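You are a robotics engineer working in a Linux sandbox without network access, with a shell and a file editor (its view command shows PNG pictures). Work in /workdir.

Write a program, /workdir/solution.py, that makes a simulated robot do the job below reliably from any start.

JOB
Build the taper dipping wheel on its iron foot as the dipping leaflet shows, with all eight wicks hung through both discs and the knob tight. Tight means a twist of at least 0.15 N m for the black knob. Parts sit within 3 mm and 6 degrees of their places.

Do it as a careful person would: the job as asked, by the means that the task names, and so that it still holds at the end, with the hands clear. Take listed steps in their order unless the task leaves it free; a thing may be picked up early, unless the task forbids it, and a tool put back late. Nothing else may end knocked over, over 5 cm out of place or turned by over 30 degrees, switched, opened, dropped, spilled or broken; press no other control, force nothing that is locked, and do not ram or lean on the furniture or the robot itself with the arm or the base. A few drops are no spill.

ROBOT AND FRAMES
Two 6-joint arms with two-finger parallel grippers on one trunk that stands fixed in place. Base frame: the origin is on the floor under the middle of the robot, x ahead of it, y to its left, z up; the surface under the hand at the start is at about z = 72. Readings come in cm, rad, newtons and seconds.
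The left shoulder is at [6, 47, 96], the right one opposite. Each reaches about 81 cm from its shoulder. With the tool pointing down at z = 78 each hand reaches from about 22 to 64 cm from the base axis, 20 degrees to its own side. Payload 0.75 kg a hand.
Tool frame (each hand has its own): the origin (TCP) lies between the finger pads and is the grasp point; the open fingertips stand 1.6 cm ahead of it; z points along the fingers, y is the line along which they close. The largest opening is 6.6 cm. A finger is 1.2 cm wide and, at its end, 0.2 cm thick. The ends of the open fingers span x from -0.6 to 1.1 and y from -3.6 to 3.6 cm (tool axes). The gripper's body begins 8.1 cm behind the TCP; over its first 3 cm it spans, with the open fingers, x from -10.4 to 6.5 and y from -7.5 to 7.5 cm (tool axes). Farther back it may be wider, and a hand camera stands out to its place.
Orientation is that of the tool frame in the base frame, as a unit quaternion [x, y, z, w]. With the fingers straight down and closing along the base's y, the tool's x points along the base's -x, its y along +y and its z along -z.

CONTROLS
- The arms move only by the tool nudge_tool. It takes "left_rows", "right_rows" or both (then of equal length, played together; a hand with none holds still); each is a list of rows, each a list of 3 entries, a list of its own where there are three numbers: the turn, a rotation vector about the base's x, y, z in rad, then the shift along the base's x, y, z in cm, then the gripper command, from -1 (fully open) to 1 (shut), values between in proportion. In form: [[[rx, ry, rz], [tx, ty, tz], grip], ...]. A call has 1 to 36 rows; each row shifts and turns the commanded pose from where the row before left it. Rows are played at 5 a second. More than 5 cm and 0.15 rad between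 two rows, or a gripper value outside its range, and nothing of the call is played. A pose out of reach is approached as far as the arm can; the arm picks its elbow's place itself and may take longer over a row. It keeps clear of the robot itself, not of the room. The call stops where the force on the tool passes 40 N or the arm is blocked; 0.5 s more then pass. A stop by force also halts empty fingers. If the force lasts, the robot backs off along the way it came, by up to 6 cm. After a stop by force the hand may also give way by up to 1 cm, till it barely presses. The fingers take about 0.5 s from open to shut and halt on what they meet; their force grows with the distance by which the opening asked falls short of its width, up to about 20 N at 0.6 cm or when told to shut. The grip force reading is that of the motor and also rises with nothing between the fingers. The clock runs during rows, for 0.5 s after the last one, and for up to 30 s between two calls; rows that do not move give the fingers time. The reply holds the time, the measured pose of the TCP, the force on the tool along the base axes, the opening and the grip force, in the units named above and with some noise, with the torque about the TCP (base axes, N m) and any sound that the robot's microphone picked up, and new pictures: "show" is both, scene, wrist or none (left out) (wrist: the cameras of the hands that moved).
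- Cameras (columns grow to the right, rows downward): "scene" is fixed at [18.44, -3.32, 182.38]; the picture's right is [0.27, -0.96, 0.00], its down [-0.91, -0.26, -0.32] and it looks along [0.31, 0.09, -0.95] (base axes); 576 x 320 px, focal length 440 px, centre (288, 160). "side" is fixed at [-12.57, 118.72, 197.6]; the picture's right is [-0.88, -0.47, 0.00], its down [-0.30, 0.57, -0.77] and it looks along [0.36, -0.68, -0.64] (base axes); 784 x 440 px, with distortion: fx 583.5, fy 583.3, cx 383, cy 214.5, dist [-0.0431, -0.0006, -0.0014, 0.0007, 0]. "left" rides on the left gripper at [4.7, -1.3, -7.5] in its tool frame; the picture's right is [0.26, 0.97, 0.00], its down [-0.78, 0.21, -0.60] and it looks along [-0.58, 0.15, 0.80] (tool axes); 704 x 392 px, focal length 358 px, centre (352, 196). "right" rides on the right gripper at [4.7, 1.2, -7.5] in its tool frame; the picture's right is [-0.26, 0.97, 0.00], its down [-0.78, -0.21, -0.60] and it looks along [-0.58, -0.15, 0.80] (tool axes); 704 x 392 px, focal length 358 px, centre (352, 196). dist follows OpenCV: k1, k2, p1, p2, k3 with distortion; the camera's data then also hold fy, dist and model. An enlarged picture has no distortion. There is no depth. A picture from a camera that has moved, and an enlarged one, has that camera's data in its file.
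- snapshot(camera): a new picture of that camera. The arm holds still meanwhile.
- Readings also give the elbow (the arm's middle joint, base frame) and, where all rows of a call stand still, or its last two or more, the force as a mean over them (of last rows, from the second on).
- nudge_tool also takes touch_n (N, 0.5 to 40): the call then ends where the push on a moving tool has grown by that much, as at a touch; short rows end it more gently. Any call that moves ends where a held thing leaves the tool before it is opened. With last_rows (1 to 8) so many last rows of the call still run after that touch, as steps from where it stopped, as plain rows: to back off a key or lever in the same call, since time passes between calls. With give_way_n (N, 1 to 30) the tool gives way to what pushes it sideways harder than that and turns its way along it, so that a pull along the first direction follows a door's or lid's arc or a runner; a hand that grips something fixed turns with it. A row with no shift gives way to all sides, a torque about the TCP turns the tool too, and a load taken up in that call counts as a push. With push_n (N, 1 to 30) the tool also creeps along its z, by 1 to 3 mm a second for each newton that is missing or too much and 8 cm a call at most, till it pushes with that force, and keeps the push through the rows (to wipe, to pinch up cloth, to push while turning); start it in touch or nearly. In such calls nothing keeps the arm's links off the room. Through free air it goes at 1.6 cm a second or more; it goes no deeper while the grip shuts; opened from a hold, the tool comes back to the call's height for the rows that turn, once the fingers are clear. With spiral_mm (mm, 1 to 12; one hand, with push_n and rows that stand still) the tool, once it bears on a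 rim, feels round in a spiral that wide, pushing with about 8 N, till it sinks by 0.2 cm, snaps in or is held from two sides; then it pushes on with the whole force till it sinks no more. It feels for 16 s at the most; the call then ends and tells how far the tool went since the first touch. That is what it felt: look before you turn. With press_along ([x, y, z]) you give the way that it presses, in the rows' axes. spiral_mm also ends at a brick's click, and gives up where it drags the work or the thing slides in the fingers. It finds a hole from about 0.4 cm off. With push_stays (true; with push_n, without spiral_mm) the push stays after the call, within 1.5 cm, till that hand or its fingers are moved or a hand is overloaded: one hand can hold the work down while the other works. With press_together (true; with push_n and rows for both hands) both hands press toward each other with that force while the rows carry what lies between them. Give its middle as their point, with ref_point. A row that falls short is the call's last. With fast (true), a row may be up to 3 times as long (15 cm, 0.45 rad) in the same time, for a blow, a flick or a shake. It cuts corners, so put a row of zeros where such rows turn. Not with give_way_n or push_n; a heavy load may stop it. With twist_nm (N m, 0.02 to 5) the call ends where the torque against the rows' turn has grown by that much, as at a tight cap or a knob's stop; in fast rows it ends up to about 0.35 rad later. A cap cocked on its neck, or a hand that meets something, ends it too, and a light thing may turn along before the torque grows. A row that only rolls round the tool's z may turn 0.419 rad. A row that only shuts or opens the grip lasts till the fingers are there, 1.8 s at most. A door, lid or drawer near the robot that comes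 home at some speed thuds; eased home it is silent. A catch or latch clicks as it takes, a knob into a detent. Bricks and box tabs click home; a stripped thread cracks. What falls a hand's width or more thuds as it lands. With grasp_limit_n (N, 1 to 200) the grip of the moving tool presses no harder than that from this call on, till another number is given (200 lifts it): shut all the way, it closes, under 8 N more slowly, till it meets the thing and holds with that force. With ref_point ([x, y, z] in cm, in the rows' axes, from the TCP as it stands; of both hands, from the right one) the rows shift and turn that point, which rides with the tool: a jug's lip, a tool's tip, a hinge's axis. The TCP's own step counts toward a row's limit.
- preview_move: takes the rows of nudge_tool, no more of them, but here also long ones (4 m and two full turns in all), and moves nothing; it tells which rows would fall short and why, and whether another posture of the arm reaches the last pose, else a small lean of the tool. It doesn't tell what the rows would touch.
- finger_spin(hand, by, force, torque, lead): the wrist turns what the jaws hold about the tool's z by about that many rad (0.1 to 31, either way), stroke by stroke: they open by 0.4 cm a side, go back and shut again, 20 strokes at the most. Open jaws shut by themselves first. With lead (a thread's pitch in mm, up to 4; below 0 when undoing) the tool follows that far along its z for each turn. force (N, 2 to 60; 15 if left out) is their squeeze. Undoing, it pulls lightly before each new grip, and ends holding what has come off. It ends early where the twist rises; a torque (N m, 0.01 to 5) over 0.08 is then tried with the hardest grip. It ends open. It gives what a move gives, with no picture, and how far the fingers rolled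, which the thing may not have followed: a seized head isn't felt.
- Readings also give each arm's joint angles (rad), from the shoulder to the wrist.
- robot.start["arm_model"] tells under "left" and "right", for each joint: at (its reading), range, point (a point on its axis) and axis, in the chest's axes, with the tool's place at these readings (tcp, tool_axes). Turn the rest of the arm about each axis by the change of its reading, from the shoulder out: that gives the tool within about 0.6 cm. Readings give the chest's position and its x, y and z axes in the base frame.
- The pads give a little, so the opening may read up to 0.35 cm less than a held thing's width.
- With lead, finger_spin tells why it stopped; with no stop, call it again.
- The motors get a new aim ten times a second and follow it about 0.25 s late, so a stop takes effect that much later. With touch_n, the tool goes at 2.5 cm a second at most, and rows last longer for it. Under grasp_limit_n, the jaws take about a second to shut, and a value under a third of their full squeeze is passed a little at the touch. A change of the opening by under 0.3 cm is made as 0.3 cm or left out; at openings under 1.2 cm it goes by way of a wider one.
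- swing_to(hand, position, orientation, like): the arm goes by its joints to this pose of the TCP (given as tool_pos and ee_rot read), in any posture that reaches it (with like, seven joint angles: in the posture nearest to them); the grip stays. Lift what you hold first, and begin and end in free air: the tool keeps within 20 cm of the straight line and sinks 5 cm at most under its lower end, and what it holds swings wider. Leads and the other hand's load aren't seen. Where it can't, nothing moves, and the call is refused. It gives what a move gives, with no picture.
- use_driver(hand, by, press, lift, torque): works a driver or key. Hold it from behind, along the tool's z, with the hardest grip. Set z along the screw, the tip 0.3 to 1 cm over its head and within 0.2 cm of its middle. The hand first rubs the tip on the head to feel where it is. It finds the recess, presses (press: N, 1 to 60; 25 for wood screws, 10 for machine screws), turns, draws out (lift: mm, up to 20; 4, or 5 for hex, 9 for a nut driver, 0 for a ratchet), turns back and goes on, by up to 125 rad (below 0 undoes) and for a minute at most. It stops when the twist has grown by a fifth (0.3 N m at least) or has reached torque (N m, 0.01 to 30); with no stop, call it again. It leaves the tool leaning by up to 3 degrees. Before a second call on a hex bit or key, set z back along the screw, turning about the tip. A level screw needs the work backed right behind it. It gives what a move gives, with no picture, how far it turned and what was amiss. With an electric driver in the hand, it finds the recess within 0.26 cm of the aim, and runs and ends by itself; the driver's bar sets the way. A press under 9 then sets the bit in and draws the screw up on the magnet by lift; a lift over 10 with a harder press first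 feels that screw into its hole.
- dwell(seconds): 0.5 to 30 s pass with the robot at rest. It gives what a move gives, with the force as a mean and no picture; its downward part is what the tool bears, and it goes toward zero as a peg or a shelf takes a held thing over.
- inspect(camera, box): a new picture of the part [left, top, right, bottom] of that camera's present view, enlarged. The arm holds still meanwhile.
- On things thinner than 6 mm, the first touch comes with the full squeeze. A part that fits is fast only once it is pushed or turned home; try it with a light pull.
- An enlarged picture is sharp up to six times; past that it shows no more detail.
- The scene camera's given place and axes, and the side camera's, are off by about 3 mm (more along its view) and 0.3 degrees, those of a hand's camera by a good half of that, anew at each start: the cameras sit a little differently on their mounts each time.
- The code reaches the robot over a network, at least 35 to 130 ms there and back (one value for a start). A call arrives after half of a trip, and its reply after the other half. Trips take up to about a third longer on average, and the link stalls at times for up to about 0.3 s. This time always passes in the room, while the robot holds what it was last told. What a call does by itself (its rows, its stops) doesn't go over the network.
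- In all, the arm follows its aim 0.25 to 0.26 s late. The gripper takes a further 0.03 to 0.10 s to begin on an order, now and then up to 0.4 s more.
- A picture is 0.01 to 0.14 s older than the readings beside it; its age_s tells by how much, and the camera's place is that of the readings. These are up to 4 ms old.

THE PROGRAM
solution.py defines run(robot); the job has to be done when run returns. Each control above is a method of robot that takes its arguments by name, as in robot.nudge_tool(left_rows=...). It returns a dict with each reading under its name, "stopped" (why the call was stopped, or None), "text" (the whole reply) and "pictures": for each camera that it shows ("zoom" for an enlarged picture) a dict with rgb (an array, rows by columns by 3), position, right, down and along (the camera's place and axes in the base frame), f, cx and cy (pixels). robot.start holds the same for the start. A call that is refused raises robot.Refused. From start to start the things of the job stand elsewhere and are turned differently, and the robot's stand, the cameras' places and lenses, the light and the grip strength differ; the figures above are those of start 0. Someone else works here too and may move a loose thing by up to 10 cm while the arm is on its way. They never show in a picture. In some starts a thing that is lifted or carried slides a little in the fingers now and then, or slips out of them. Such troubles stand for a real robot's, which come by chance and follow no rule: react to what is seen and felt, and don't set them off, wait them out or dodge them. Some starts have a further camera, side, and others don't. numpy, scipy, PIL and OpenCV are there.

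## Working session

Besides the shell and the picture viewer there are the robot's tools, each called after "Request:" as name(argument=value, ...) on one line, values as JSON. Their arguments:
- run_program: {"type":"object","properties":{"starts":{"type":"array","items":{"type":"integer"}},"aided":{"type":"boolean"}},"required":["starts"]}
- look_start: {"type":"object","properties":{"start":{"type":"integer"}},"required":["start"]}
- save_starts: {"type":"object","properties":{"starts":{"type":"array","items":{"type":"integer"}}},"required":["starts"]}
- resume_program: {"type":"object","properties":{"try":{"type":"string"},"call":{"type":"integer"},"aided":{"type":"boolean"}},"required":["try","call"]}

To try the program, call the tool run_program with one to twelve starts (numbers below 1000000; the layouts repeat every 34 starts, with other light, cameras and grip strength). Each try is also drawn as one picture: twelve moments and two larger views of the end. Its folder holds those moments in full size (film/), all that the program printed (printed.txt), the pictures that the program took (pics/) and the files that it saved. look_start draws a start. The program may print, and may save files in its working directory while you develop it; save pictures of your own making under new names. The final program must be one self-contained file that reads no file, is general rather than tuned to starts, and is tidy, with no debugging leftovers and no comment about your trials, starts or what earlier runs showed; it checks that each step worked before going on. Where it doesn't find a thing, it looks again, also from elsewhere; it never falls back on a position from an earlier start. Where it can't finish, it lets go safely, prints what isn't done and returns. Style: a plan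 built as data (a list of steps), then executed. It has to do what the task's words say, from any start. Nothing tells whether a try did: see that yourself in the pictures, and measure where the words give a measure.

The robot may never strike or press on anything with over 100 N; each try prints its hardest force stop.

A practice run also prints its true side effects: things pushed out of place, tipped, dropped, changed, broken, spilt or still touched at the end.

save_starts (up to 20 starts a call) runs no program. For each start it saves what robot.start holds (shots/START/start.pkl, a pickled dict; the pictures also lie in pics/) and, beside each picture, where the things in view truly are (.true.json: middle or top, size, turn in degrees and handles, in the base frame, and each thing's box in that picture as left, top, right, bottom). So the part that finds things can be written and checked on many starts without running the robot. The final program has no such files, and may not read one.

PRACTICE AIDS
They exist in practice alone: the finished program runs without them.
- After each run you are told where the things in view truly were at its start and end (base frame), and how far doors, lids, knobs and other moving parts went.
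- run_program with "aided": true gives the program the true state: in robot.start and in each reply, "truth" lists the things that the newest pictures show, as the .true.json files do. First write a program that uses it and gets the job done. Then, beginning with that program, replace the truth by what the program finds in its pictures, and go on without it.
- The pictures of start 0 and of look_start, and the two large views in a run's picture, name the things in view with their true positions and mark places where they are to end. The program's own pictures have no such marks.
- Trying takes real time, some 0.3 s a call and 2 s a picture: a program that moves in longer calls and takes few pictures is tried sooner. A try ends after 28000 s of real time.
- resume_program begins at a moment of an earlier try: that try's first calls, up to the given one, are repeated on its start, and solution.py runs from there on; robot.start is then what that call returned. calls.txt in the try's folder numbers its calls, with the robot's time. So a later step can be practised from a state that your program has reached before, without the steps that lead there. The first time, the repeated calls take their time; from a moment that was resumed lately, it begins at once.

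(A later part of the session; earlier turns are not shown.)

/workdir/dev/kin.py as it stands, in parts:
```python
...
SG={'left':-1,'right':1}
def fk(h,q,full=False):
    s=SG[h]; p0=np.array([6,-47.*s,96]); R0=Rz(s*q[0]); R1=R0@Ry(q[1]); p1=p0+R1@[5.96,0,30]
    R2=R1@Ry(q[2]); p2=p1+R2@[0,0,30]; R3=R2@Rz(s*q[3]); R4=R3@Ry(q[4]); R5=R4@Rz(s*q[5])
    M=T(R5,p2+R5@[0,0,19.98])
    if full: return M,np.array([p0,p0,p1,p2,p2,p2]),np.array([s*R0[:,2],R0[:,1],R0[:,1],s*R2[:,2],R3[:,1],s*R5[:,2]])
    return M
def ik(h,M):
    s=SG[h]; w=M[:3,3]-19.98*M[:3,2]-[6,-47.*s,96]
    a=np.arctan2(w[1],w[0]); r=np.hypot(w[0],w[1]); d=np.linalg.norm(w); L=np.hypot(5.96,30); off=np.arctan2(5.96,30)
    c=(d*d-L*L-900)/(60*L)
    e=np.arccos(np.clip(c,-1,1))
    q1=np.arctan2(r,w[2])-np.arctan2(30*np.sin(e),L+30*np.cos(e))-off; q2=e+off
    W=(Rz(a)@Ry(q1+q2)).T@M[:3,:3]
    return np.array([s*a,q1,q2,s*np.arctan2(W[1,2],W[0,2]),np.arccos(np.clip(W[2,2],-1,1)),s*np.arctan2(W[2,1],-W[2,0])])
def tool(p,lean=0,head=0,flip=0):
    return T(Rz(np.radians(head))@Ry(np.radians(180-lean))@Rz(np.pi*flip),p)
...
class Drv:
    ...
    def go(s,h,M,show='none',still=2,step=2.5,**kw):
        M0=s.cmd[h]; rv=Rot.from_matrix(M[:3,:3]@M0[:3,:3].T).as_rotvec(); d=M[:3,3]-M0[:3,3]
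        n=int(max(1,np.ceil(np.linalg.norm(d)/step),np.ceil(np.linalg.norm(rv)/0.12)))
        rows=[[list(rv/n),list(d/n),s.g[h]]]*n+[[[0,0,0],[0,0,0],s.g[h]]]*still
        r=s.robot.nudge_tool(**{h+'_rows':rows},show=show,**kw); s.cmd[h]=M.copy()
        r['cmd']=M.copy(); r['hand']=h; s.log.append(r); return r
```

```bash
cd /workdir; head -38 runs/004_start0/printed.txt
```

```text
go err mm [-3.3  1.9  6.5] dq mrad [  1. -15.   5.  23.   1. -11.] F [0.4, 0.7, 3.1] 2.4
still err mm [-3.3  1.9  6.5] dq mrad [  1. -15.   5.  23.   1. -11.] F [1.5, 0.3, 3.0] 3.6
still err mm [-3.3  1.9  6.5] dq mrad [  1. -15.   5.  23.   1. -11.] F [0.9, 1.2, 2.7] 4.8
still err mm [-3.3  1.9  6.5] dq mrad [  1. -15.   5.  23.   1. -11.] F [1.6, 1.5, 1.8] 6.0
ax2 -1 err mm [-3.5  1.9  6.5] dq mrad [  1. -15.   4.  26.   3. -16.] F [1.0, 1.6, 2.9] 6.8
ax2 -1 err mm [-3.5  2.3  5.1] dq mrad [  1. -13.   4.  26.  -0. -17.] F [0.4, 0.5, 2.3] 7.6
ax2 -1 err mm [-3.   1.5  5. ] dq mrad [ -0. -13.   6.  27.  -2. -19.] F [2.1, 1.5, 2.6] 8.4
ax2 -1 err mm [-3.6  0.7  4.1] dq mrad [ -1. -16.  13.  27.  -7. -21.] F [1.5, 2.0, 3.2] 9.2
ax2 -1 err mm [-3.5  0.5  5.1] dq mrad [ -1. -17.  13.  28.  -5. -22.] F [-0.5, 0.6, 2.8] 10.0
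ax2 -1 err mm [-3.4  0.5  6.5] dq mrad [ -1. -18.   9.  26.   0. -22.] F [0.7, 0.7, 3.3] 10.8
ax2 -1 err mm [-3.1  0.8  6.5] dq mrad [ -2. -18.   8.  30.  -1. -28.] F [0.8, 1.8, 2.8] 11.6
ax2 1 err mm [-2.6  0.2  5. ] dq mrad [ -2. -16.  11.  24.  -6. -21.] F [0.1, 0.7, 2.7] 12.4
ax2 1 err mm [-1.5 -0.3  3.5] dq mrad [ -4. -13.  11.  24.  -9. -20.] F [-0.2, 0.3, 1.8] 13.2
ax2 1 err mm [-1.8 -1.1  1.5] dq mrad [ -5. -11.  13.  25.  -8. -21.] F [-1.0, -1.5, 0.8] 14.0
ax2 1 err mm [-2.6 -1.9 -0.3] dq mrad [ -4. -10.  16.  24.  -6. -22.] F [-2.8, -2.4, -0.6] 14.8
ax2 1 err mm [-2.8 -2.1 -1.9] dq mrad [ -5.  -8.  17.  25.  -8. -22.] F [-1.5, -0.8, -1.1] 15.7
ax2 1 err mm [-3.3 -3.2 -4. ] dq mrad [ -5.  -6.  20.  24.  -7. -21.] F [-4.2, -4.4, -1.8] 16.4
ax2 1 err mm [-3.3 -3.2 -5. ] dq mrad [ -4.  -4.  20.  20.  -7. -18.] F [-4.2, -4.7, -1.7] 17.3
ax2 1 err mm [-3.4 -3.1 -6.5] dq mrad [ -5.  -2.  20.  23.  -9. -21.] F [-3.4, -2.6, -1.4] 18.1
ax2 1 err mm [-3.8 -3.6 -8.2] dq mrad [ -5.   0.  21.  24.  -7. -21.] F [-2.6, -3.3, -1.9] 18.9
ax2 1 err mm [-2.5 -2.8 -7.2] dq mrad [ -5.   2.  16.  21.  -7. -20.] F [-3.3, -3.2, -2.1] 19.7
ax0 -1 err mm [-1.  -2.3 -6.3] dq mrad [ -7.   6.   7.  23.  -1. -24.] F [1.4, -0.4, -1.8] 20.5
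ax0 -1 err mm [-0.5 -1.4 -6.2] dq mrad [ -6.   9.   1.  25.   0. -21.] F [4.4, 4.8, -1.4] 21.3
ax0 -1 err mm [ 0.7 -1.4 -6.3] dq mrad [ -8.  11.  -3.  26.   1. -24.] F [5.9, 6.4, -1.2] 22.1
ax0 -1 err mm [ -0.4  -2.3 -10.2] dq mrad [ -8.  15.   2.  26.   0. -25.] F [7.2, 8.0, -0.5] 22.9
ax0 -1 err mm [ -0.7  -3.3 -11. ] dq mrad [ -9.  14.   6.  28.  -2. -27.] F [7.7, 8.7, -1.2] 23.7
ax0 -1 err mm [ -0.3  -3.  -12.1] dq mrad [ -9.  17.   5.  28.  -4. -26.] F [7.4, 8.6, -1.0] 24.5
ax0 -1 err mm [  0.5  -3.8 -11.4] dq mrad [-12.  16.   5.  30.  -3. -30.] F [7.7, 9.2, -1.9] 25.3
ax0 1 err mm [ -1.3  -3.6 -11.4] dq mrad [ -9.  12.  10.  27.  -4. -25.] F [5.6, 5.8, -2.2] 26.1
ax0 1 err mm [ -2.8  -3.6 -11.4] dq mrad [ -6.  10.  15.  23.  -4. -19.] F [0.9, -0.1, -2.7] 26.9
ax0 1 err mm [ -4.4  -3.5 -11.5] dq mrad [ -4.   6.  22.  24.  -9. -22.] F [-0.3, -0.4, -3.4] 27.7
ax0 1 err mm [ -5.1  -3.1 -10.4] dq mrad [ -2.   3.  24.  21.  -9. -18.] F [-1.4, -1.8, -3.4] 28.5
ax0 1 err mm [-5.6 -3.7 -9.7] dq mrad [ -2.  -0.  27.  21.  -9. -18.] F [-2.4, -1.9, -2.5] 29.3
ax0 1 err mm [-4.9 -3.1 -7.1] dq mrad [ -3.  -4.  25.  23. -10. -21.] F [-2.9, -2.6, -1.4] 30.1
ax0 1 err mm [-4.9 -3.4 -5.9] dq mrad [ -3.  -7.  27.  22. -10. -20.] F [-4.7, -5.2, -0.9] 30.9
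ax0 1 err mm [-5.1 -3.4 -4. ] dq mrad [ -3. -10.  26.  25.  -7. -23.] F [-4.4, -4.9, -1.4] 31.7
ax0 1 err mm [-4.1 -2.7 -0.6] dq mrad [ -3. -14.  24.  20.  -8. -19.] F [-5.8, -5.9, -1.7] 32.5
ax0 1 err mm [-4.8 -2.3  0.3] dq mrad [ -2. -16.  25.  22.  -8. -19.] F [-7.1, -6.4, 0.2] 33.3
```

```bash
cd /workdir
cat > solution.py <<'EOF'
import sys,pickle,time; sys.path.insert(0,'/workdir/dev')
from kin import *
np.set_printoptions(precision=2,suppress=True,linewidth=200)
def run(robot):
    D=Drv(robot); rng=np.random.default_rng(1); t0=time.time()
    tr={t['name']:t for t in robot.start['truth']}
    foot=np.array(tr['iron foot']['centre']); red=np.array(tr['red guide disc']['centre']); blue=np.array(tr['blue wick disc']['centre'])
    D.log.append(robot.start)
    def views(h,targets,n):
        s=SG[h]; k=0; last=ik(h,D.cmd[h])
        while k<n:
            P=targets[k*len(targets)//n]
            az=np.degrees(np.arctan2(P[1]+47*s,P[0]-6))
            M=tool([0,0,0],rng.uniform(-5,45),az+rng.uniform(-70,60) if h=='right' else az+rng.uniform(-60,70))
            M[:3,3]=P-M[:3,:3]@(np.array([4.7,1.2*s,-7.5])+rng.uniform(20,30)*np.array([-.45,-.12*s,.88]))
            q=ik(h,M)
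            if np.abs(fk(h,q)-M).max()>1e-3 or q[2]<0.4 or q[2]>2.7 or q[4]<0.35 or q[4]>2.1 or M[2,3]<(84 if h=='right' else 92) or np.abs(q-last).max()>1.5 or abs(q[3])>1.6: continue
            try: r=D.go(h,M,show='wrist',still=1)
            except robot.Refused as e: print(e); continue
            if r['stopped']: print(r['stopped'])
            k+=1; last=q
    views('right',[foot,red,blue,red,foot],25)
    D.go('right',tool([38,-25,96],10,20))
    D.go('left',tool([38,25,100],10,-20))
    views('left',[foot],14)
    pickle.dump(D.log,open('log.pkl','wb')); print(time.time()-t0)
EOF
```

```text
(no output)
```

Request:
run_program(starts=[0,4,14], aided=true)

```text
start 0: the program ran to its end; ended at 85 s after 41 calls; force stops 0; side effects: none; picture: runs/005_start0/film.png
truly, at the start (base frame, cm): square post middle [41.0, 36.0, 79.9], turned -90.0 degrees; red guide disc middle [41.5, -18.3, 73.6], turned -83.0 degrees; blue wick disc middle [46.8, -34.1, 73.7], turned 151.0 degrees; wooden sleeve middle [61.6, -39.9, 73.4], turned -164.0 degrees; white keeper disc middle [57.8, -15.8, 73.4], turned -162.0 degrees; weighted wick middle [50.0, 38.5, 79.0], turned 0.0 degrees; weighted wick middle [50.0, 33.5, 79.0], turned 0.0 degrees; weighted wick middle [50.0, 28.5, 79.0], turned 0.0 degrees; weighted wick middle [50.0, 23.5, 79.0], turned 0.0 degrees; weighted wick middle [55.0, 38.5, 79.0], turned 0.0 degrees; weighted wick middle [55.0, 33.5, 79.0], turned 0.0 degrees; weighted wick middle [55.0, 28.5, 79.0], turned 0.0 degrees; weighted wick middle [55.0, 23.5, 79.0], turned 0.0 degrees; black knob middle [33.7, 27.2, 73.5], turned -94.0 degrees; wick rack board middle [47.0, 31.0, 77.4], turned -90.0 degrees; iron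 foot middle [47.0, 0.0, 73.7], turned -90.0 degrees
truly, at the end (base frame, cm): square post middle [41.0, 36.0, 79.9], turned -90.0 degrees; red guide disc middle [41.5, -18.3, 73.6], turned -83.0 degrees; blue wick disc middle [46.8, -34.1, 73.7], turned 151.0 degrees; wooden sleeve middle [61.6, -39.9, 73.4], turned -164.0 degrees; white keeper disc middle [57.8, -15.8, 73.4], turned -162.0 degrees; weighted wick middle [50.0, 38.5, 79.0], turned 0.0 degrees; weighted wick middle [50.0, 33.5, 79.0], turned 0.0 degrees; weighted wick middle [50.0, 28.5, 79.0], turned 0.0 degrees; weighted wick middle [50.0, 23.5, 79.0], turned 0.0 degrees; weighted wick middle [55.0, 38.5, 79.0], turned 0.0 degrees; weighted wick middle [55.0, 33.5, 79.0], turned 0.0 degrees; weighted wick middle [55.0, 28.5, 79.0], turned 0.0 degrees; weighted wick middle [55.0, 23.5, 79.0], turned 0.0 degrees; black knob middle [33.7, 27.2, 73.5], turned -94.0 degrees; iron foot middle [47.0, 0.0, 73.7], turned -90.0 degrees; disc board middle [49.1, -24.6, 72.3], turned -83.0 degrees
114.74880313873291

start 4: the program ran to its end; ended at 83 s after 41 calls; force stops 0; side effects: none; picture: runs/005_start4/film.png
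truly, at the start (base frame, cm): square post middle [40.6, 35.4, 79.9], turned -89.0 degrees; red guide disc middle [40.4, -17.3, 73.6], turned -91.0 degrees; blue wick disc middle [35.3, -34.1, 73.7], turned -140.0 degrees; wooden sleeve middle [54.0, -37.5, 74.9], turned 24.0 degrees; white keeper disc middle [58.6, -26.1, 73.4], turned 108.0 degrees; weighted wick middle [49.6, 38.1, 79.0], turned 1.0 degrees; weighted wick middle [49.7, 33.1, 79.0], turned 1.0 degrees; weighted wick middle [49.7, 28.1, 79.0], turned 1.0 degrees; weighted wick middle [49.8, 23.1, 79.0], turned 1.0 degrees; weighted wick middle [54.6, 38.2, 79.0], turned 1.0 degrees; weighted wick middle [54.7, 33.2, 79.0], turned 1.0 degrees; weighted wick middle [54.7, 28.2, 79.0], turned 1.0 degrees; weighted wick middle [54.8, 23.2, 79.0], turned 1.0 degrees; black knob middle [44.5, 27.7, 74.1], turned 37.0 degrees; iron foot middle [47.0, 0.0, 73.7], turned -90.0 degrees; wick rack board middle [46.7, 30.5, 77.4], turned -89.0 degrees
truly, at the end (base frame, cm): square post middle [40.6, 35.4, 79.9], turned -89.0 degrees; red guide disc middle [40.4, -17.3, 73.6], turned -91.0 degrees; blue wick disc middle [35.3, -34.1, 73.7], turned -140.0 degrees; wooden sleeve middle [54.0, -37.5, 74.9], turned 24.0 degrees; white keeper disc middle [58.6, -26.1, 73.4], turned 108.0 degrees; weighted wick middle [49.6, 38.1, 79.0], turned 1.0 degrees; weighted wick middle [49.7, 33.1, 79.0], turned 1.0 degrees; weighted wick middle [49.7, 28.1, 79.0], turned 1.0 degrees; weighted wick middle [49.8, 23.1, 79.0], turned 1.0 degrees; weighted wick middle [54.6, 38.2, 79.0], turned 1.0 degrees; weighted wick middle [54.7, 33.2, 79.0], turned 1.0 degrees; weighted wick middle [54.7, 28.2, 79.0], turned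 1.0 degrees; weighted wick middle [54.8, 23.2, 79.0], turned 1.0 degrees; black knob middle [44.5, 27.7, 74.1], turned 37.0 degrees; iron foot middle [47.0, 0.0, 73.7], turned -90.0 degrees; disc board middle [47.1, -24.6, 72.3], turned -91.0 degrees
112.60408735275269

start 14: the program ran to its end; ended at 81 s after 41 calls; force stops 0; side effects: none; picture: runs/005_start14/film.png
truly, at the start (base frame, cm): square post middle [36.6, 34.9, 79.9], turned -89.0 degrees; red guide disc middle [35.3, -17.6, 73.6], turned 132.0 degrees; blue wick disc middle [34.9, -33.2, 73.7], turned 92.0 degrees; wooden sleeve middle [49.5, -37.1, 74.9], turned 167.0 degrees; white keeper disc middle [53.0, -27.5, 73.4], turned -110.0 degrees; weighted wick middle [45.6, 37.4, 79.0], turned 1.0 degrees; weighted wick middle [45.6, 32.4, 79.0], turned 1.0 degrees; weighted wick middle [45.7, 27.4, 79.0], turned 1.0 degrees; weighted wick middle [45.7, 22.4, 79.0], turned 1.0 degrees; weighted wick middle [50.6, 37.5, 79.0], turned 1.0 degrees; weighted wick middle [50.6, 32.5, 79.0], turned 1.0 degrees; weighted wick middle [50.7, 27.5, 79.0], turned 1.0 degrees; weighted wick middle [50.7, 22.5, 79.0], turned 1.0 degrees; black knob middle [28.8, 32.4, 73.5], turned 112.0 degrees; wick rack board middle [42.6, 29.9, 77.4], turned -89.0 degrees; iron foot middle [42.0, 0.0, 73.7], turned -90.0 degrees
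truly, at the end (base frame, cm): square post middle [36.6, 34.9, 79.9], turned -89.0 degrees; red guide disc middle [35.3, -17.6, 73.6], turned 132.0 degrees; blue wick disc middle [34.9, -33.2, 73.7], turned 92.0 degrees; wooden sleeve middle [49.5, -37.1, 74.9], turned 167.0 degrees; white keeper disc middle [53.0, -27.5, 73.4], turned -110.0 degrees; weighted wick middle [45.6, 37.4, 79.0], turned 1.0 degrees; weighted wick middle [45.6, 32.4, 79.0], turned 1.0 degrees; weighted wick middle [45.7, 27.4, 79.0], turned 1.0 degrees; weighted wick middle [45.7, 22.4, 79.0], turned 1.0 degrees; weighted wick middle [50.6, 37.5, 79.0], turned 1.0 degrees; weighted wick middle [50.6, 32.5, 79.0], turned 1.0 degrees; weighted wick middle [50.7, 27.5, 79.0], turned 1.0 degrees; weighted wick middle [50.7, 22.5, 79.0], turned 1.0 degrees; black knob middle [28.8, 32.4, 73.5], turned 112.0 degrees; iron foot middle [42.0, 0.0, 73.7], turned -90.0 degrees; disc board middle [43.9, -25.1, 72.3], turned -94.0 degrees
112.0064218044281
```

```bash
ls /workdir/runs
```

```text
002_start0
003_start0
004_start0
005_start0
005_start14
005_start4
```

```bash
mkdir -p /workdir/src; cd /workdir; cat > src/a_geom.py <<'EOF'
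"""Builds the taper dipping wheel with two camera-guided arms.  Units: cm, rad, N."""
import itertools
from dataclasses import dataclass, field

import cv2
import numpy as np
from scipy.spatial import ConvexHull
from scipy.spatial.transform import Rotation

DEG = np.pi / 180
UP = np.array([0.0, 0.0, 1.0])


# ---------------------------------------------------------------- rigid motions

def pose(rotation=None, place=None):
    m = np.eye(4)
    if rotation is not None:
        m[:3, :3] = rotation
    if place is not None:
        m[:3, 3] = place
    return m


def shift(x=0.0, y=0.0, z=0.0):
    return pose(place=(x, y, z))


def turn_y(angle):
    c, s = np.cos(angle), np.sin(angle)
    return np.array([[c, 0, s, 0], [0, 1, 0, 0], [-s, 0, c, 0], [0, 0, 0, 1.0]])


def turn_z(angle):
    c, s = np.cos(angle), np.sin(angle)
    return np.array([[c, -s, 0, 0], [s, c, 0, 0], [0, 0, 1, 0], [0, 0, 0, 1.0]])


def inverse(m):
    return pose(m[:3, :3].T, -m[:3, :3].T @ m[:3, 3])


def carry(m, points):
    return np.asarray(points) @ m[:3, :3].T + m[:3, 3]


def nudged(m, twist):
    """The pose turned about its own origin and shifted; the twist is in base axes."""
    rotation = cv2.Rodrigues(np.array(twist[:3], float))[0]
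    return pose(rotation @ m[:3, :3], m[:3, 3] + twist[3:])


def between(a, b):
    """The twist that nudges pose a to pose b."""
    return np.r_[Rotation.from_matrix(b[:3, :3] @ a[:3, :3].T).as_rotvec(), b[:3, 3] - a[:3, 3]]


def unit(v):
    return v / (np.linalg.norm(v, axis=-1, keepdims=True) + 1e-12)


def wrap(angle, period=2 * np.pi):
    return (angle + period / 2) % period - period / 2


def yaw_of(m):
    return np.arctan2(m[1, 0] - m[0, 1], m[0, 0] + m[1, 1])


def tilt_of(m):
    return np.arccos(np.clip(m[2, 2], -1, 1))


def spread(turn, place):
    """A covariance of a twist; each argument is one deviation or three."""
    return np.diag(np.r_[np.broadcast_to(turn, 3), np.broadcast_to(place, 3)] ** 2)
EOF
cat > src/b_shape.py <<'EOF'


# ---------------------------------------------------------------- solids and shapes

class Block:
    """A convex solid, given by its corners."""

    def __init__(self, corners):
        self.corners = np.asarray(corners, float)
        self.planes = np.unique(ConvexHull(self.corners).equations.round(6), axis=0)

    def distance(self, points):
        return (points @ self.planes[:, :3].T + self.planes[:, 3]).max(-1)

    def hides(self, eye, points, grow):
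        height = self.planes[:, :3] @ eye + self.planes[:, 3] - grow
        rate = (points - eye) @ self.planes[:, :3].T
        reach = -height / np.where(np.abs(rate) < 1e-9, 1e-9, rate)
        enter = np.where(rate < 0, reach, 0).max(1)
        leave = np.where(rate >= 0, reach, 1).min(1)
        return np.maximum(enter, 0) < np.minimum(leave, 1)


def box(x, y, z):
    return Block(list(itertools.product(x, y, z)))


class Drum:
    """A solid cylinder about the z axis."""

    def __init__(self, radius, low, high):
        self.radius, self.low, self.high = radius, low, high
        angles = np.arange(16) * np.pi / 8
        self.corners = np.array([[radius * np.cos(a), radius * np.sin(a), z]
                                 for a in angles for z in (low, high)])

    def distance(self, points):
        out = np.hypot(points[..., 0], points[..., 1]) - self.radius
        over = np.maximum(self.low - points[..., 2], points[..., 2] - self.high)
        return np.where((out > 0) & (over > 0), np.hypot(out, over), np.maximum(out, over))

    def hides(self, eye, points, grow):
        ray = points - eye
        a = ray[:, 0] ** 2 + ray[:, 1] ** 2 + 1e-12
        b = ray[:, :2] @ eye[:2]
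        gap = b * b - a * (eye[:2] @ eye[:2] - (self.radius + grow) ** 2)
        root = np.sqrt(np.maximum(gap, 0))
        rise = np.where(np.abs(ray[:, 2]) < 1e-9, 1e-9, ray[:, 2])
        low, high = (self.low - grow - eye[2]) / rise, (self.high + grow - eye[2]) / rise
        enter = np.maximum(np.maximum((-b - root) / a, np.minimum(low, high)), 0)
        leave = np.minimum(np.minimum((-b + root) / a, np.maximum(low, high)), 1)
        return (gap > 0) & (enter < leave)


class Shape:
    """The edges that a thing shows in a picture, and the solids that it fills.

    An edge that lies in a recess has a `mouth`: the height at which its visibility is judged.
    An edge's `worth` tells how surely it shows.
    """

    def __init__(self, *solids):
        self.solids = list(solids)
        self.rings, self.lines, self.flanks = [], [], []
        self.cache = {}

    def ring(self, radius, z, centre=(0, 0), mouth=None, worth=1.0):
        self.rings.append((radius, z, centre, z if mouth is None else mouth, worth))

    def line(self, a, b, mouth=None, worth=1.0):
        self.lines.append((np.array(a, float), np.array(b, float), mouth, worth))

    def outline(self, x, y, z, **more):
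        corners = [(x[0], y[0], z), (x[1], y[0], z), (x[1], y[1], z), (x[0], y[1], z)]
        for k in range(4):
            self.line(corners[k - 1], corners[k], **more)

    def square(self, half, z, **more):
        self.outline((-half, half), (-half, half), z, **more)

    def uprights(self, x, y, z, **more):
        for a, b in itertools.product(x, y):
            self.line((a, b, z[0]), (a, b, z[1]), **more)

    def flank(self, radius, low, high, radius_high=None, worth=1.0):
        self.flanks.append((radius, low, radius if radius_high is None else radius_high, high, worth))

    def fixed_edges(self, step):
        if step not in self.cache:
            rows = [np.zeros((0, 8))]
            for radius, z, centre, mouth, worth in self.rings:
                a = np.linspace(0, 2 * np.pi, max(8, int(2 * np.pi * radius / step)), endpoint=False)
                c, s, one = np.cos(a), np.sin(a), np.ones_like(a)
                rows.append(np.c_[centre[0] + radius * c, centre[1] + radius * s, z * one,
                                  -s, c, 0 * one, mouth * one, worth * one])
            rows += [self.along(a, b, step, mouth, worth) for a, b, mouth, worth in self.lines]
            self.cache[step] = np.vstack(rows)
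        return self.cache[step]

    @staticmethod
    def along(a, b, step, mouth, worth):
        count = max(2, int(np.linalg.norm(b - a) / step))
        points = a + np.outer((np.arange(count) + 1) / (count + 1), b - a)
        one = np.ones(count)
        return np.c_[points, np.outer(one, unit(b - a)),
                     points[:, 2] if mouth is None else mouth * one, worth * one]

    def edges(self, eye, step):
        """Rows of point, tangent, mouth and worth of the edges that face an eye in the shape's frame."""
        rows = [self.fixed_edges(step)]
        bearing, far = np.arctan2(eye[1], eye[0]), np.hypot(eye[0], eye[1]) + 1e-9
        for r0, z0, r1, z1, worth in self.flanks:
            cosine = (r0 + (r1 - r0) * (eye[2] - z0) / (z1 - z0)) / far
            if abs(cosine) < 0.9:
                for a in (bearing + np.arccos(cosine), bearing - np.arccos(cosine)):
                    c, s = np.cos(a), np.sin(a)
                    rows.append(self.along(np.array([r0 * c, r0 * s, z0]), np.array([r1 * c, r1 * s, z1]),
                                           step, None, worth))
        rows = np.vstack(rows)
        probes = rows[:, [0, 1, 6]]
        seen = (rows[:, 6] - rows[:, 2]) * (eye[2] - rows[:, 6]) >= 0
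        for solid in self.solids:
            seen &= ~solid.hides(eye, probes, -0.02)
        return rows[seen]
EOF
cat > src/d_fit.py <<'EOF'


# ---------------------------------------------------------------- fitting shapes to pictures

@dataclass(eq=False)
class Body:
    """A shape at a pose.  With a covariance, a fit may move it."""
    shape: Shape
    pose: np.ndarray
    cov: np.ndarray = None
    margin: float = 0.08


class View:
    """One picture.  Its `mount` is the body whose pose is the camera's."""

    def __init__(self, picture, mount, screens=()):
        self.rgb = cv2.GaussianBlur(np.asarray(picture["rgb"], np.float32)[..., :3], (0, 0), 0.8)
        self.f, self.centre = picture["f"], np.array([picture["cx"], picture["cy"]]) - 0.5
        self.size = np.array(self.rgb.shape[1::-1])
        self.mount = mount
        self.screens = list(screens)

    @property
    def eye(self):
        return self.mount.pose[:3, 3]

    def project(self, points):
        local = carry(inverse(self.mount.pose), points)
        depth = np.maximum(local[..., 2], 0.5)
        return local[..., :2] / depth[..., None] * self.f + self.centre, depth

    def rays(self, pixels):
        flat = (np.asarray(pixels, float) - self.centre) / self.f
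        return np.concatenate([flat, np.ones(flat.shape[:-1] + (1,))], -1) @ self.mount.pose[:3, :3].T

    def on_level(self, pixels, z):
        rays = self.rays(pixels)
        return self.eye + rays * ((z - self.eye[2]) / np.minimum(rays[..., 2:], -1e-3))

    def inside(self, pixels, border=3):
        return ((pixels > border) & (pixels < self.size - 1 - border)).all(-1)

    def sample(self, pixels):
        grid = pixels.astype(np.float32).reshape(len(pixels), -1, 2)
        return cv2.remap(self.rgb, grid, None, cv2.INTER_LINEAR,
                         borderMode=cv2.BORDER_REPLICATE).reshape(pixels.shape[:-1] + (3,))

    def clear(self, points, others=()):
        """Which points are hidden neither by the other bodies nor by the camera's own hand."""
        seen = np.ones(len(points), bool)
        for body, frame in [(b, b.pose) for b in others] + [(b, self.mount.pose @ b.pose) for b in self.screens]:
            back = inverse(frame)
            eye, local = carry(back, self.eye), carry(back, points)
            for solid in body.shape.solids:
                seen &= ~solid.hides(eye, local, body.margin)
        return seen


class Trace:
    """The edge points of a body that one view shows."""

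    def __init__(self, view, body, others=(), pitch=5.0):
        self.view, self.body = view, body
        eye = carry(inverse(body.pose), view.eye)
        step = 2 ** (np.round(2 * np.log2(pitch * np.linalg.norm(eye) / view.f)) / 2)
        rows = body.shape.edges(eye, step)
        self.rows = rows[view.inside(view.project(carry(body.pose, rows[:, :3]))[0])]
        self.rows = self.rows[view.clear(carry(body.pose, self.rows[:, [0, 1, 6]]),
                                         [b for b in others if b is not body])]
        self.worth, self.step = self.rows[:, 7], step
        self.update()
        along = self.tangents / (np.linalg.norm(self.tangents, axis=1, keepdims=True) + 1e-9)
        self.normals = along @ [[0, 1], [-1, 0]]
        self.along, self.origin = along, self.pixels

    def update(self):
        self.points = carry(self.body.pose, self.rows[:, :3])
        self.pixels, self.depth = self.view.project(self.points)
        ahead = self.points + 0.01 * self.rows[:, 3:6] @ self.body.pose[:3, :3].T
        self.tangents = self.view.project(ahead)[0] - self.pixels

    def search(self, reach):
        """Finds the colour steps across each edge point, within reach (cm)."""
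        half = int(np.clip(reach * self.view.f / np.median(self.depth), 4, 70)) + 2
        offsets = np.arange(-half, half + 1)
        across = self.origin[:, None] + offsets[:, None] * self.normals[:, None]
        profile = sum(self.view.sample(across + k * self.along[:, None]) for k in (-1.5, 0, 1.5)) / 3
        slope = np.linalg.norm(profile[:, 2:] - profile[:, :-2], axis=2) / 2
        slope *= np.sqrt(110 / (profile[:, 1:-1].mean(2) + 25))
        before, peak, after = slope[:, :-2], slope[:, 1:-1], slope[:, 2:]
        found = (peak > before) & (peak >= after) & self.view.inside(across[:, 2:-2], 1)
        self.offsets = offsets[2:-2] + np.clip(
            0.5 * (before - after) / np.minimum(before - 2 * peak + after, -1e-6), -0.5, 0.5)
        self.strength = found * peak ** 3 / (peak ** 3 + EDGE_STEP ** 3)

    def match(self, blur):
        """Each point's offset to its likeliest step (px), its weight and the width of the match."""
        moved = ((self.pixels - self.origin) * self.normals).sum(1)
        width = np.hypot(blur * self.view.f / self.depth, 0.6)
        miss = self.offsets - moved[:, None]
        likely = self.strength * np.exp(-0.5 * (miss / width[:, None]) ** 2)
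        best = likely.argmax(1), 
        index = np.arange(len(miss)), best[0]
        return miss[index], likely[index], width

    def gradient(self):
        """How each point moves across its edge (px) when it is shifted in the base frame."""
        axes = self.view.mount.pose[:3, :3]
        flat = (self.pixels - self.view.centre) / self.view.f
        local = np.c_[self.normals, -(self.normals * flat).sum(1)]
        return local @ axes.T * (self.view.f / self.depth)[:, None]


EDGE_STEP = 2.5


def fit(views, bodies, reach, others=(), pitch=5.0):
    """Moves the bodies and mounts that have a covariance till the shapes lie on the pictures' edges.

    Returns, for each body, the share of its edge points that lie on an edge and their number, and the
    information that the pictures hold about the twist of each thing moved.
    """
    free = [b for b in dict.fromkeys(list(bodies) + [v.mount for v in views]) if b.cov is not None]
    slots = {b: slice(6 * k, 6 * k + 6) for k, b in enumerate(free)}
    priors = {b: (b.pose.copy(), np.linalg.inv(b.cov + 1e-12 * np.eye(6))) for b in free}
    everything = list(dict.fromkeys(list(bodies) + list(others)))
    blur, blurs = reach / 2, []
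    while blur > 0.012:
        blurs.append(blur)
        blur *= 0.45
    for blur in blurs + [0.008]:
        traces = [t for t in (Trace(v, b, everything, pitch) for v in views for b in bodies) if len(t.rows) > 3]
        for trace in traces:
            trace.search(3 * blur)
        for _ in range(4):
            seen, pull = np.zeros((6 * len(free),) * 2), np.zeros(6 * len(free))
            for trace in traces:
                trace.update()
                miss, weight, width = trace.match(blur)
                weight = weight * trace.worth / width ** 2
                gradient = trace.gradient()
                rows = np.zeros((len(miss), len(pull)))
                for body, sign in ((trace.body, 1), (trace.view.mount, -1)):
                    if body in slots:
                        lever = trace.points - body.pose[:3, 3]
                        rows[:, slots[body]] = sign * np.c_[np.cross(lever, gradient), gradient]
                seen += rows.T @ (rows * weight[:, None])
                pull += rows.T @ (weight * miss)
            if not free:
                break
            total = seen.copy()
            for body, (start, information) in priors.items():
                total[slots[body], slots[body]] += information
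                pull[slots[body]] -= information @ between(start, body.pose)
            step = np.linalg.solve(total, pull)
            for body in free:
                body.pose = nudged(body.pose, step[slots[body]])
    result = Outcome()
    for body in bodies:
        own = [t for t in traces if t.body is body]
        for trace in own:
            trace.update()
        worth = sum(t.worth.sum() for t in own)
        result.share[body] = sum(t.match(0.015)[1] @ t.worth for t in own) / max(worth, 1e-6)
        result.count[body] = worth
    if free:
        doubt = np.linalg.inv(total)
        for body in free:
            result.seen[body] = seen[slots[body], slots[body]]
            result.cov[body] = doubt[slots[body], slots[body]]
    result.traces = traces  # DEV
    return result


@dataclass
class Outcome:
    share: dict = field(default_factory=dict)
    count: dict = field(default_factory=dict)
    seen: dict = field(default_factory=dict)
    cov: dict = field(default_factory=dict)


def best_shift(view, body, reach, others=(), grain=0.12):
    """Slides a body's outline over a picture.  Returns the best score and the shift (cm) that gives it."""
    trace = Trace(view, body, others, pitch=7.0)
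    if len(trace.rows) < 8:
        return 0.0, np.zeros(3)
    depth = np.median(trace.depth)
    cell = max(1.0, 2 ** (np.round(2 * np.log2(grain * view.f / depth)) / 2))
    strength = edge_maps(view, cell)
    half = int(reach * view.f / depth / cell) + 1
    bins = np.round(np.arctan2(trace.normals[:, 1], trace.normals[:, 0]) / np.pi * 8).astype(int) % 8
    spots = np.round((trace.pixels + 0.5) / cell - 0.5).astype(int)
    padded = np.pad(strength, ((0, 0), (half + 1, half + 1), (half + 1, half + 1)), constant_values=0.1)
    score = np.zeros((2 * half + 1,) * 2, np.float32)
    for k, (u, v), worth in zip(bins, spots + 1, trace.worth):
        score += worth * padded[k, v:v + 2 * half + 1, u:u + 2 * half + 1]
    grid = np.arange(-half, half + 1) / half
    score *= (1 - 0.1 * (grid ** 2 + grid[:, None] ** 2)) / trace.worth.sum()
    v, u = np.unravel_index(score.argmax(), score.shape)
    return float(score[v, u]), view.mount.pose[:3, :2] @ [u - half, v - half] * cell * depth / view.f


def edge_maps(view, cell):
    """For eight directions, how surely an edge runs through each cell of the picture."""
    maps = view.__dict__.setdefault("maps", {})
    if cell not in maps:
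        small = cv2.resize(view.rgb, None, fx=1 / cell, fy=1 / cell, interpolation=cv2.INTER_AREA)
        gain = np.sqrt(110 / (small.mean(2, keepdims=True) + 25)) / 8
        dx, dy = cv2.Sobel(small, -1, 1, 0) * gain, cv2.Sobel(small, -1, 0, 1) * gain
        xx, xy, yy = (dx * dx).sum(2), (dx * dy).sum(2), (dy * dy).sum(2)
        layers = []
        for a in np.arange(8) * np.pi / 8:
            power = xx * np.cos(a) ** 2 + 2 * xy * np.cos(a) * np.sin(a) + yy * np.sin(a) ** 2
            layers.append(power / (power + (1.6 * EDGE_STEP) ** 2) * (power / (xx + yy + 1e-6)) ** 3)
        maps[cell] = np.array(layers, np.float32)
    return maps[cell]
EOF
cat > dev/lib.py <<'EOF'
import glob,pickle,sys,os
for _f in sorted(glob.glob('/workdir/src/*.py')):
    exec(compile(open(_f).read(),_f,'exec'),globals())
np.set_printoptions(precision=3,suppress=True,linewidth=200)
def campose(p): 
    U,_,V=np.linalg.svd(np.array([p['right'],p['down'],p['along']]).T); return pose(U@V,p['position'])
def draw(view,bodies,others=(),k=1,path=None,crop=None):
    im=cv2.resize(np.clip(view.rgb,0,255).astype(np.uint8)[...,::-1],None,fx=k,fy=k,interpolation=cv2.INTER_CUBIC).copy()
    for b in bodies:
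        t=Trace(view,b,list(bodies)+list(others))
        if len(t.rows)<4: continue
        t.search(0.05); w=t.match(0.015)[1]
        for (u,v),ww in zip(t.pixels,w):
            cv2.circle(im,(int(((u+.5)*k-.5)*16),int(((v+.5)*k-.5)*16)),12,(0,255,0) if ww>.3 else (255,0,255),-1,cv2.LINE_AA,4)
    if crop is not None: im=im[int(crop[1]*k):int(crop[3]*k),int(crop[0]*k):int(crop[2]*k)]
    if path: cv2.imwrite(path,im)
    return im
def grid(ims,cols,path,w=704):
    h=int(w*392/704); out=[]
    for im in ims:
        s=min(w/im.shape[1],h/im.shape[0]); im=cv2.resize(im,None,fx=s,fy=s,interpolation=cv2.INTER_AREA if s<1 else cv2.INTER_CUBIC)
        c=np.zeros((h,w,3),np.uint8); c[:min(h,im.shape[0]),:min(w,im.shape[1])]=im[:h,:w]; out.append(c)
    while len(out)%cols: out.append(out[0]*0)
    cv2.imwrite(path,np.vstack([np.hstack(out[i:i+cols]) for i in range(0,len(out),cols)]))
EOF
cat > /tmp/t1.py <<'EOF'
import sys,time; sys.path.insert(0,'/workdir/dev')
from lib import *
def disc(R,t,h,rh=1.5,a=0.75,Rh=4.6,ri=0.42,rc=0.55,cd=0.12,holes=True):
    s=Shape(Drum(R,0,t),Drum(rh,t,h)); s.ring(R,0); s.ring(R,t); s.ring(rh,h); s.ring(rh,t,worth=.3); s.flank(rh,t,h); s.square(a,h)
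    if holes:
        for k in range(8):
            c=Rh*np.cos(k*np.pi/4+np.pi/8),Rh*np.sin(k*np.pi/4+np.pi/8)
            s.ring(ri,t-cd,c,mouth=t)
    return s
def foot(t=1.2,b=2.0,h=3.5,a=0.9):
    s=Shape(Drum(7,0,t),box((-b,b),(-b,b),(t,h))); s.ring(7,0); s.ring(7,t); s.square(b,h); s.square(b,t); s.square(a,h); s.uprights((-b,b),(-b,b),(t,h)); return s
log=pickle.load(open('/workdir/runs/003_start0/log.pkl','rb'))
pics=[list(r['pictures'].values())[0] for r in log if r['pictures']]
ims=[]
for i,sh,P in((0,disc(5.6,.8,2.0),shift(41.5,-18.3,72.6)@turn_z(-83*DEG)),(2,disc(5.6,1.0,2.2),shift(46.8,-34.1,72.6)@turn_z(151*DEG)),(4,disc(4.6,.5,1.7,holes=False),shift(57.8,-15.8,72.6)@turn_z(-162*DEG)),(8,foot(),shift(47,0,72))):
    m=Body(None,campose(pics[i])); vs=[View(pics[i],m),View(pics[i+1],m)]
    b=Body(sh,P.copy(),spread(.1,1)); t0=time.time()
    s,d=best_shift(vs[0],b,3); b.pose[:3,3]+=d
    o=fit(vs[:1],[b],0.5); o=fit(vs,[b],0.15); print(s,d,o.share[b],between(P,b.pose)*[57,57,57,1,1,1],time.time()-t0)
    ims+=[draw(v,[b]) for v in vs]
grid(ims,2,'/tmp/a.png')
EOF
python3 /tmp/t1.py
```

```text
0.5273911952972412 [-0.25   0.733 -0.316] 0.5542309130343258 [ 2.177  1.46   2.857 -0.488  0.786  0.088] 0.08424115180969238
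0.5677595138549805 [-0.057  0.765 -0.178] 0.43772755300442334 [ 2.16   1.907  1.458 -0.147  0.75  -0.061] 0.08142447471618652
0.8496191501617432 [-0.261  0.803 -0.328] 0.7290170963870751 [ 2.231  1.546  1.742 -0.363  0.789  0.143] 0.07079958915710449
0.5861824154853821 [ 0.073  0.921 -0.115] 0.33784425096731857 [ 4.762  0.834  3.833 -0.199  1.074  0.307] 0.08690762519836426
```

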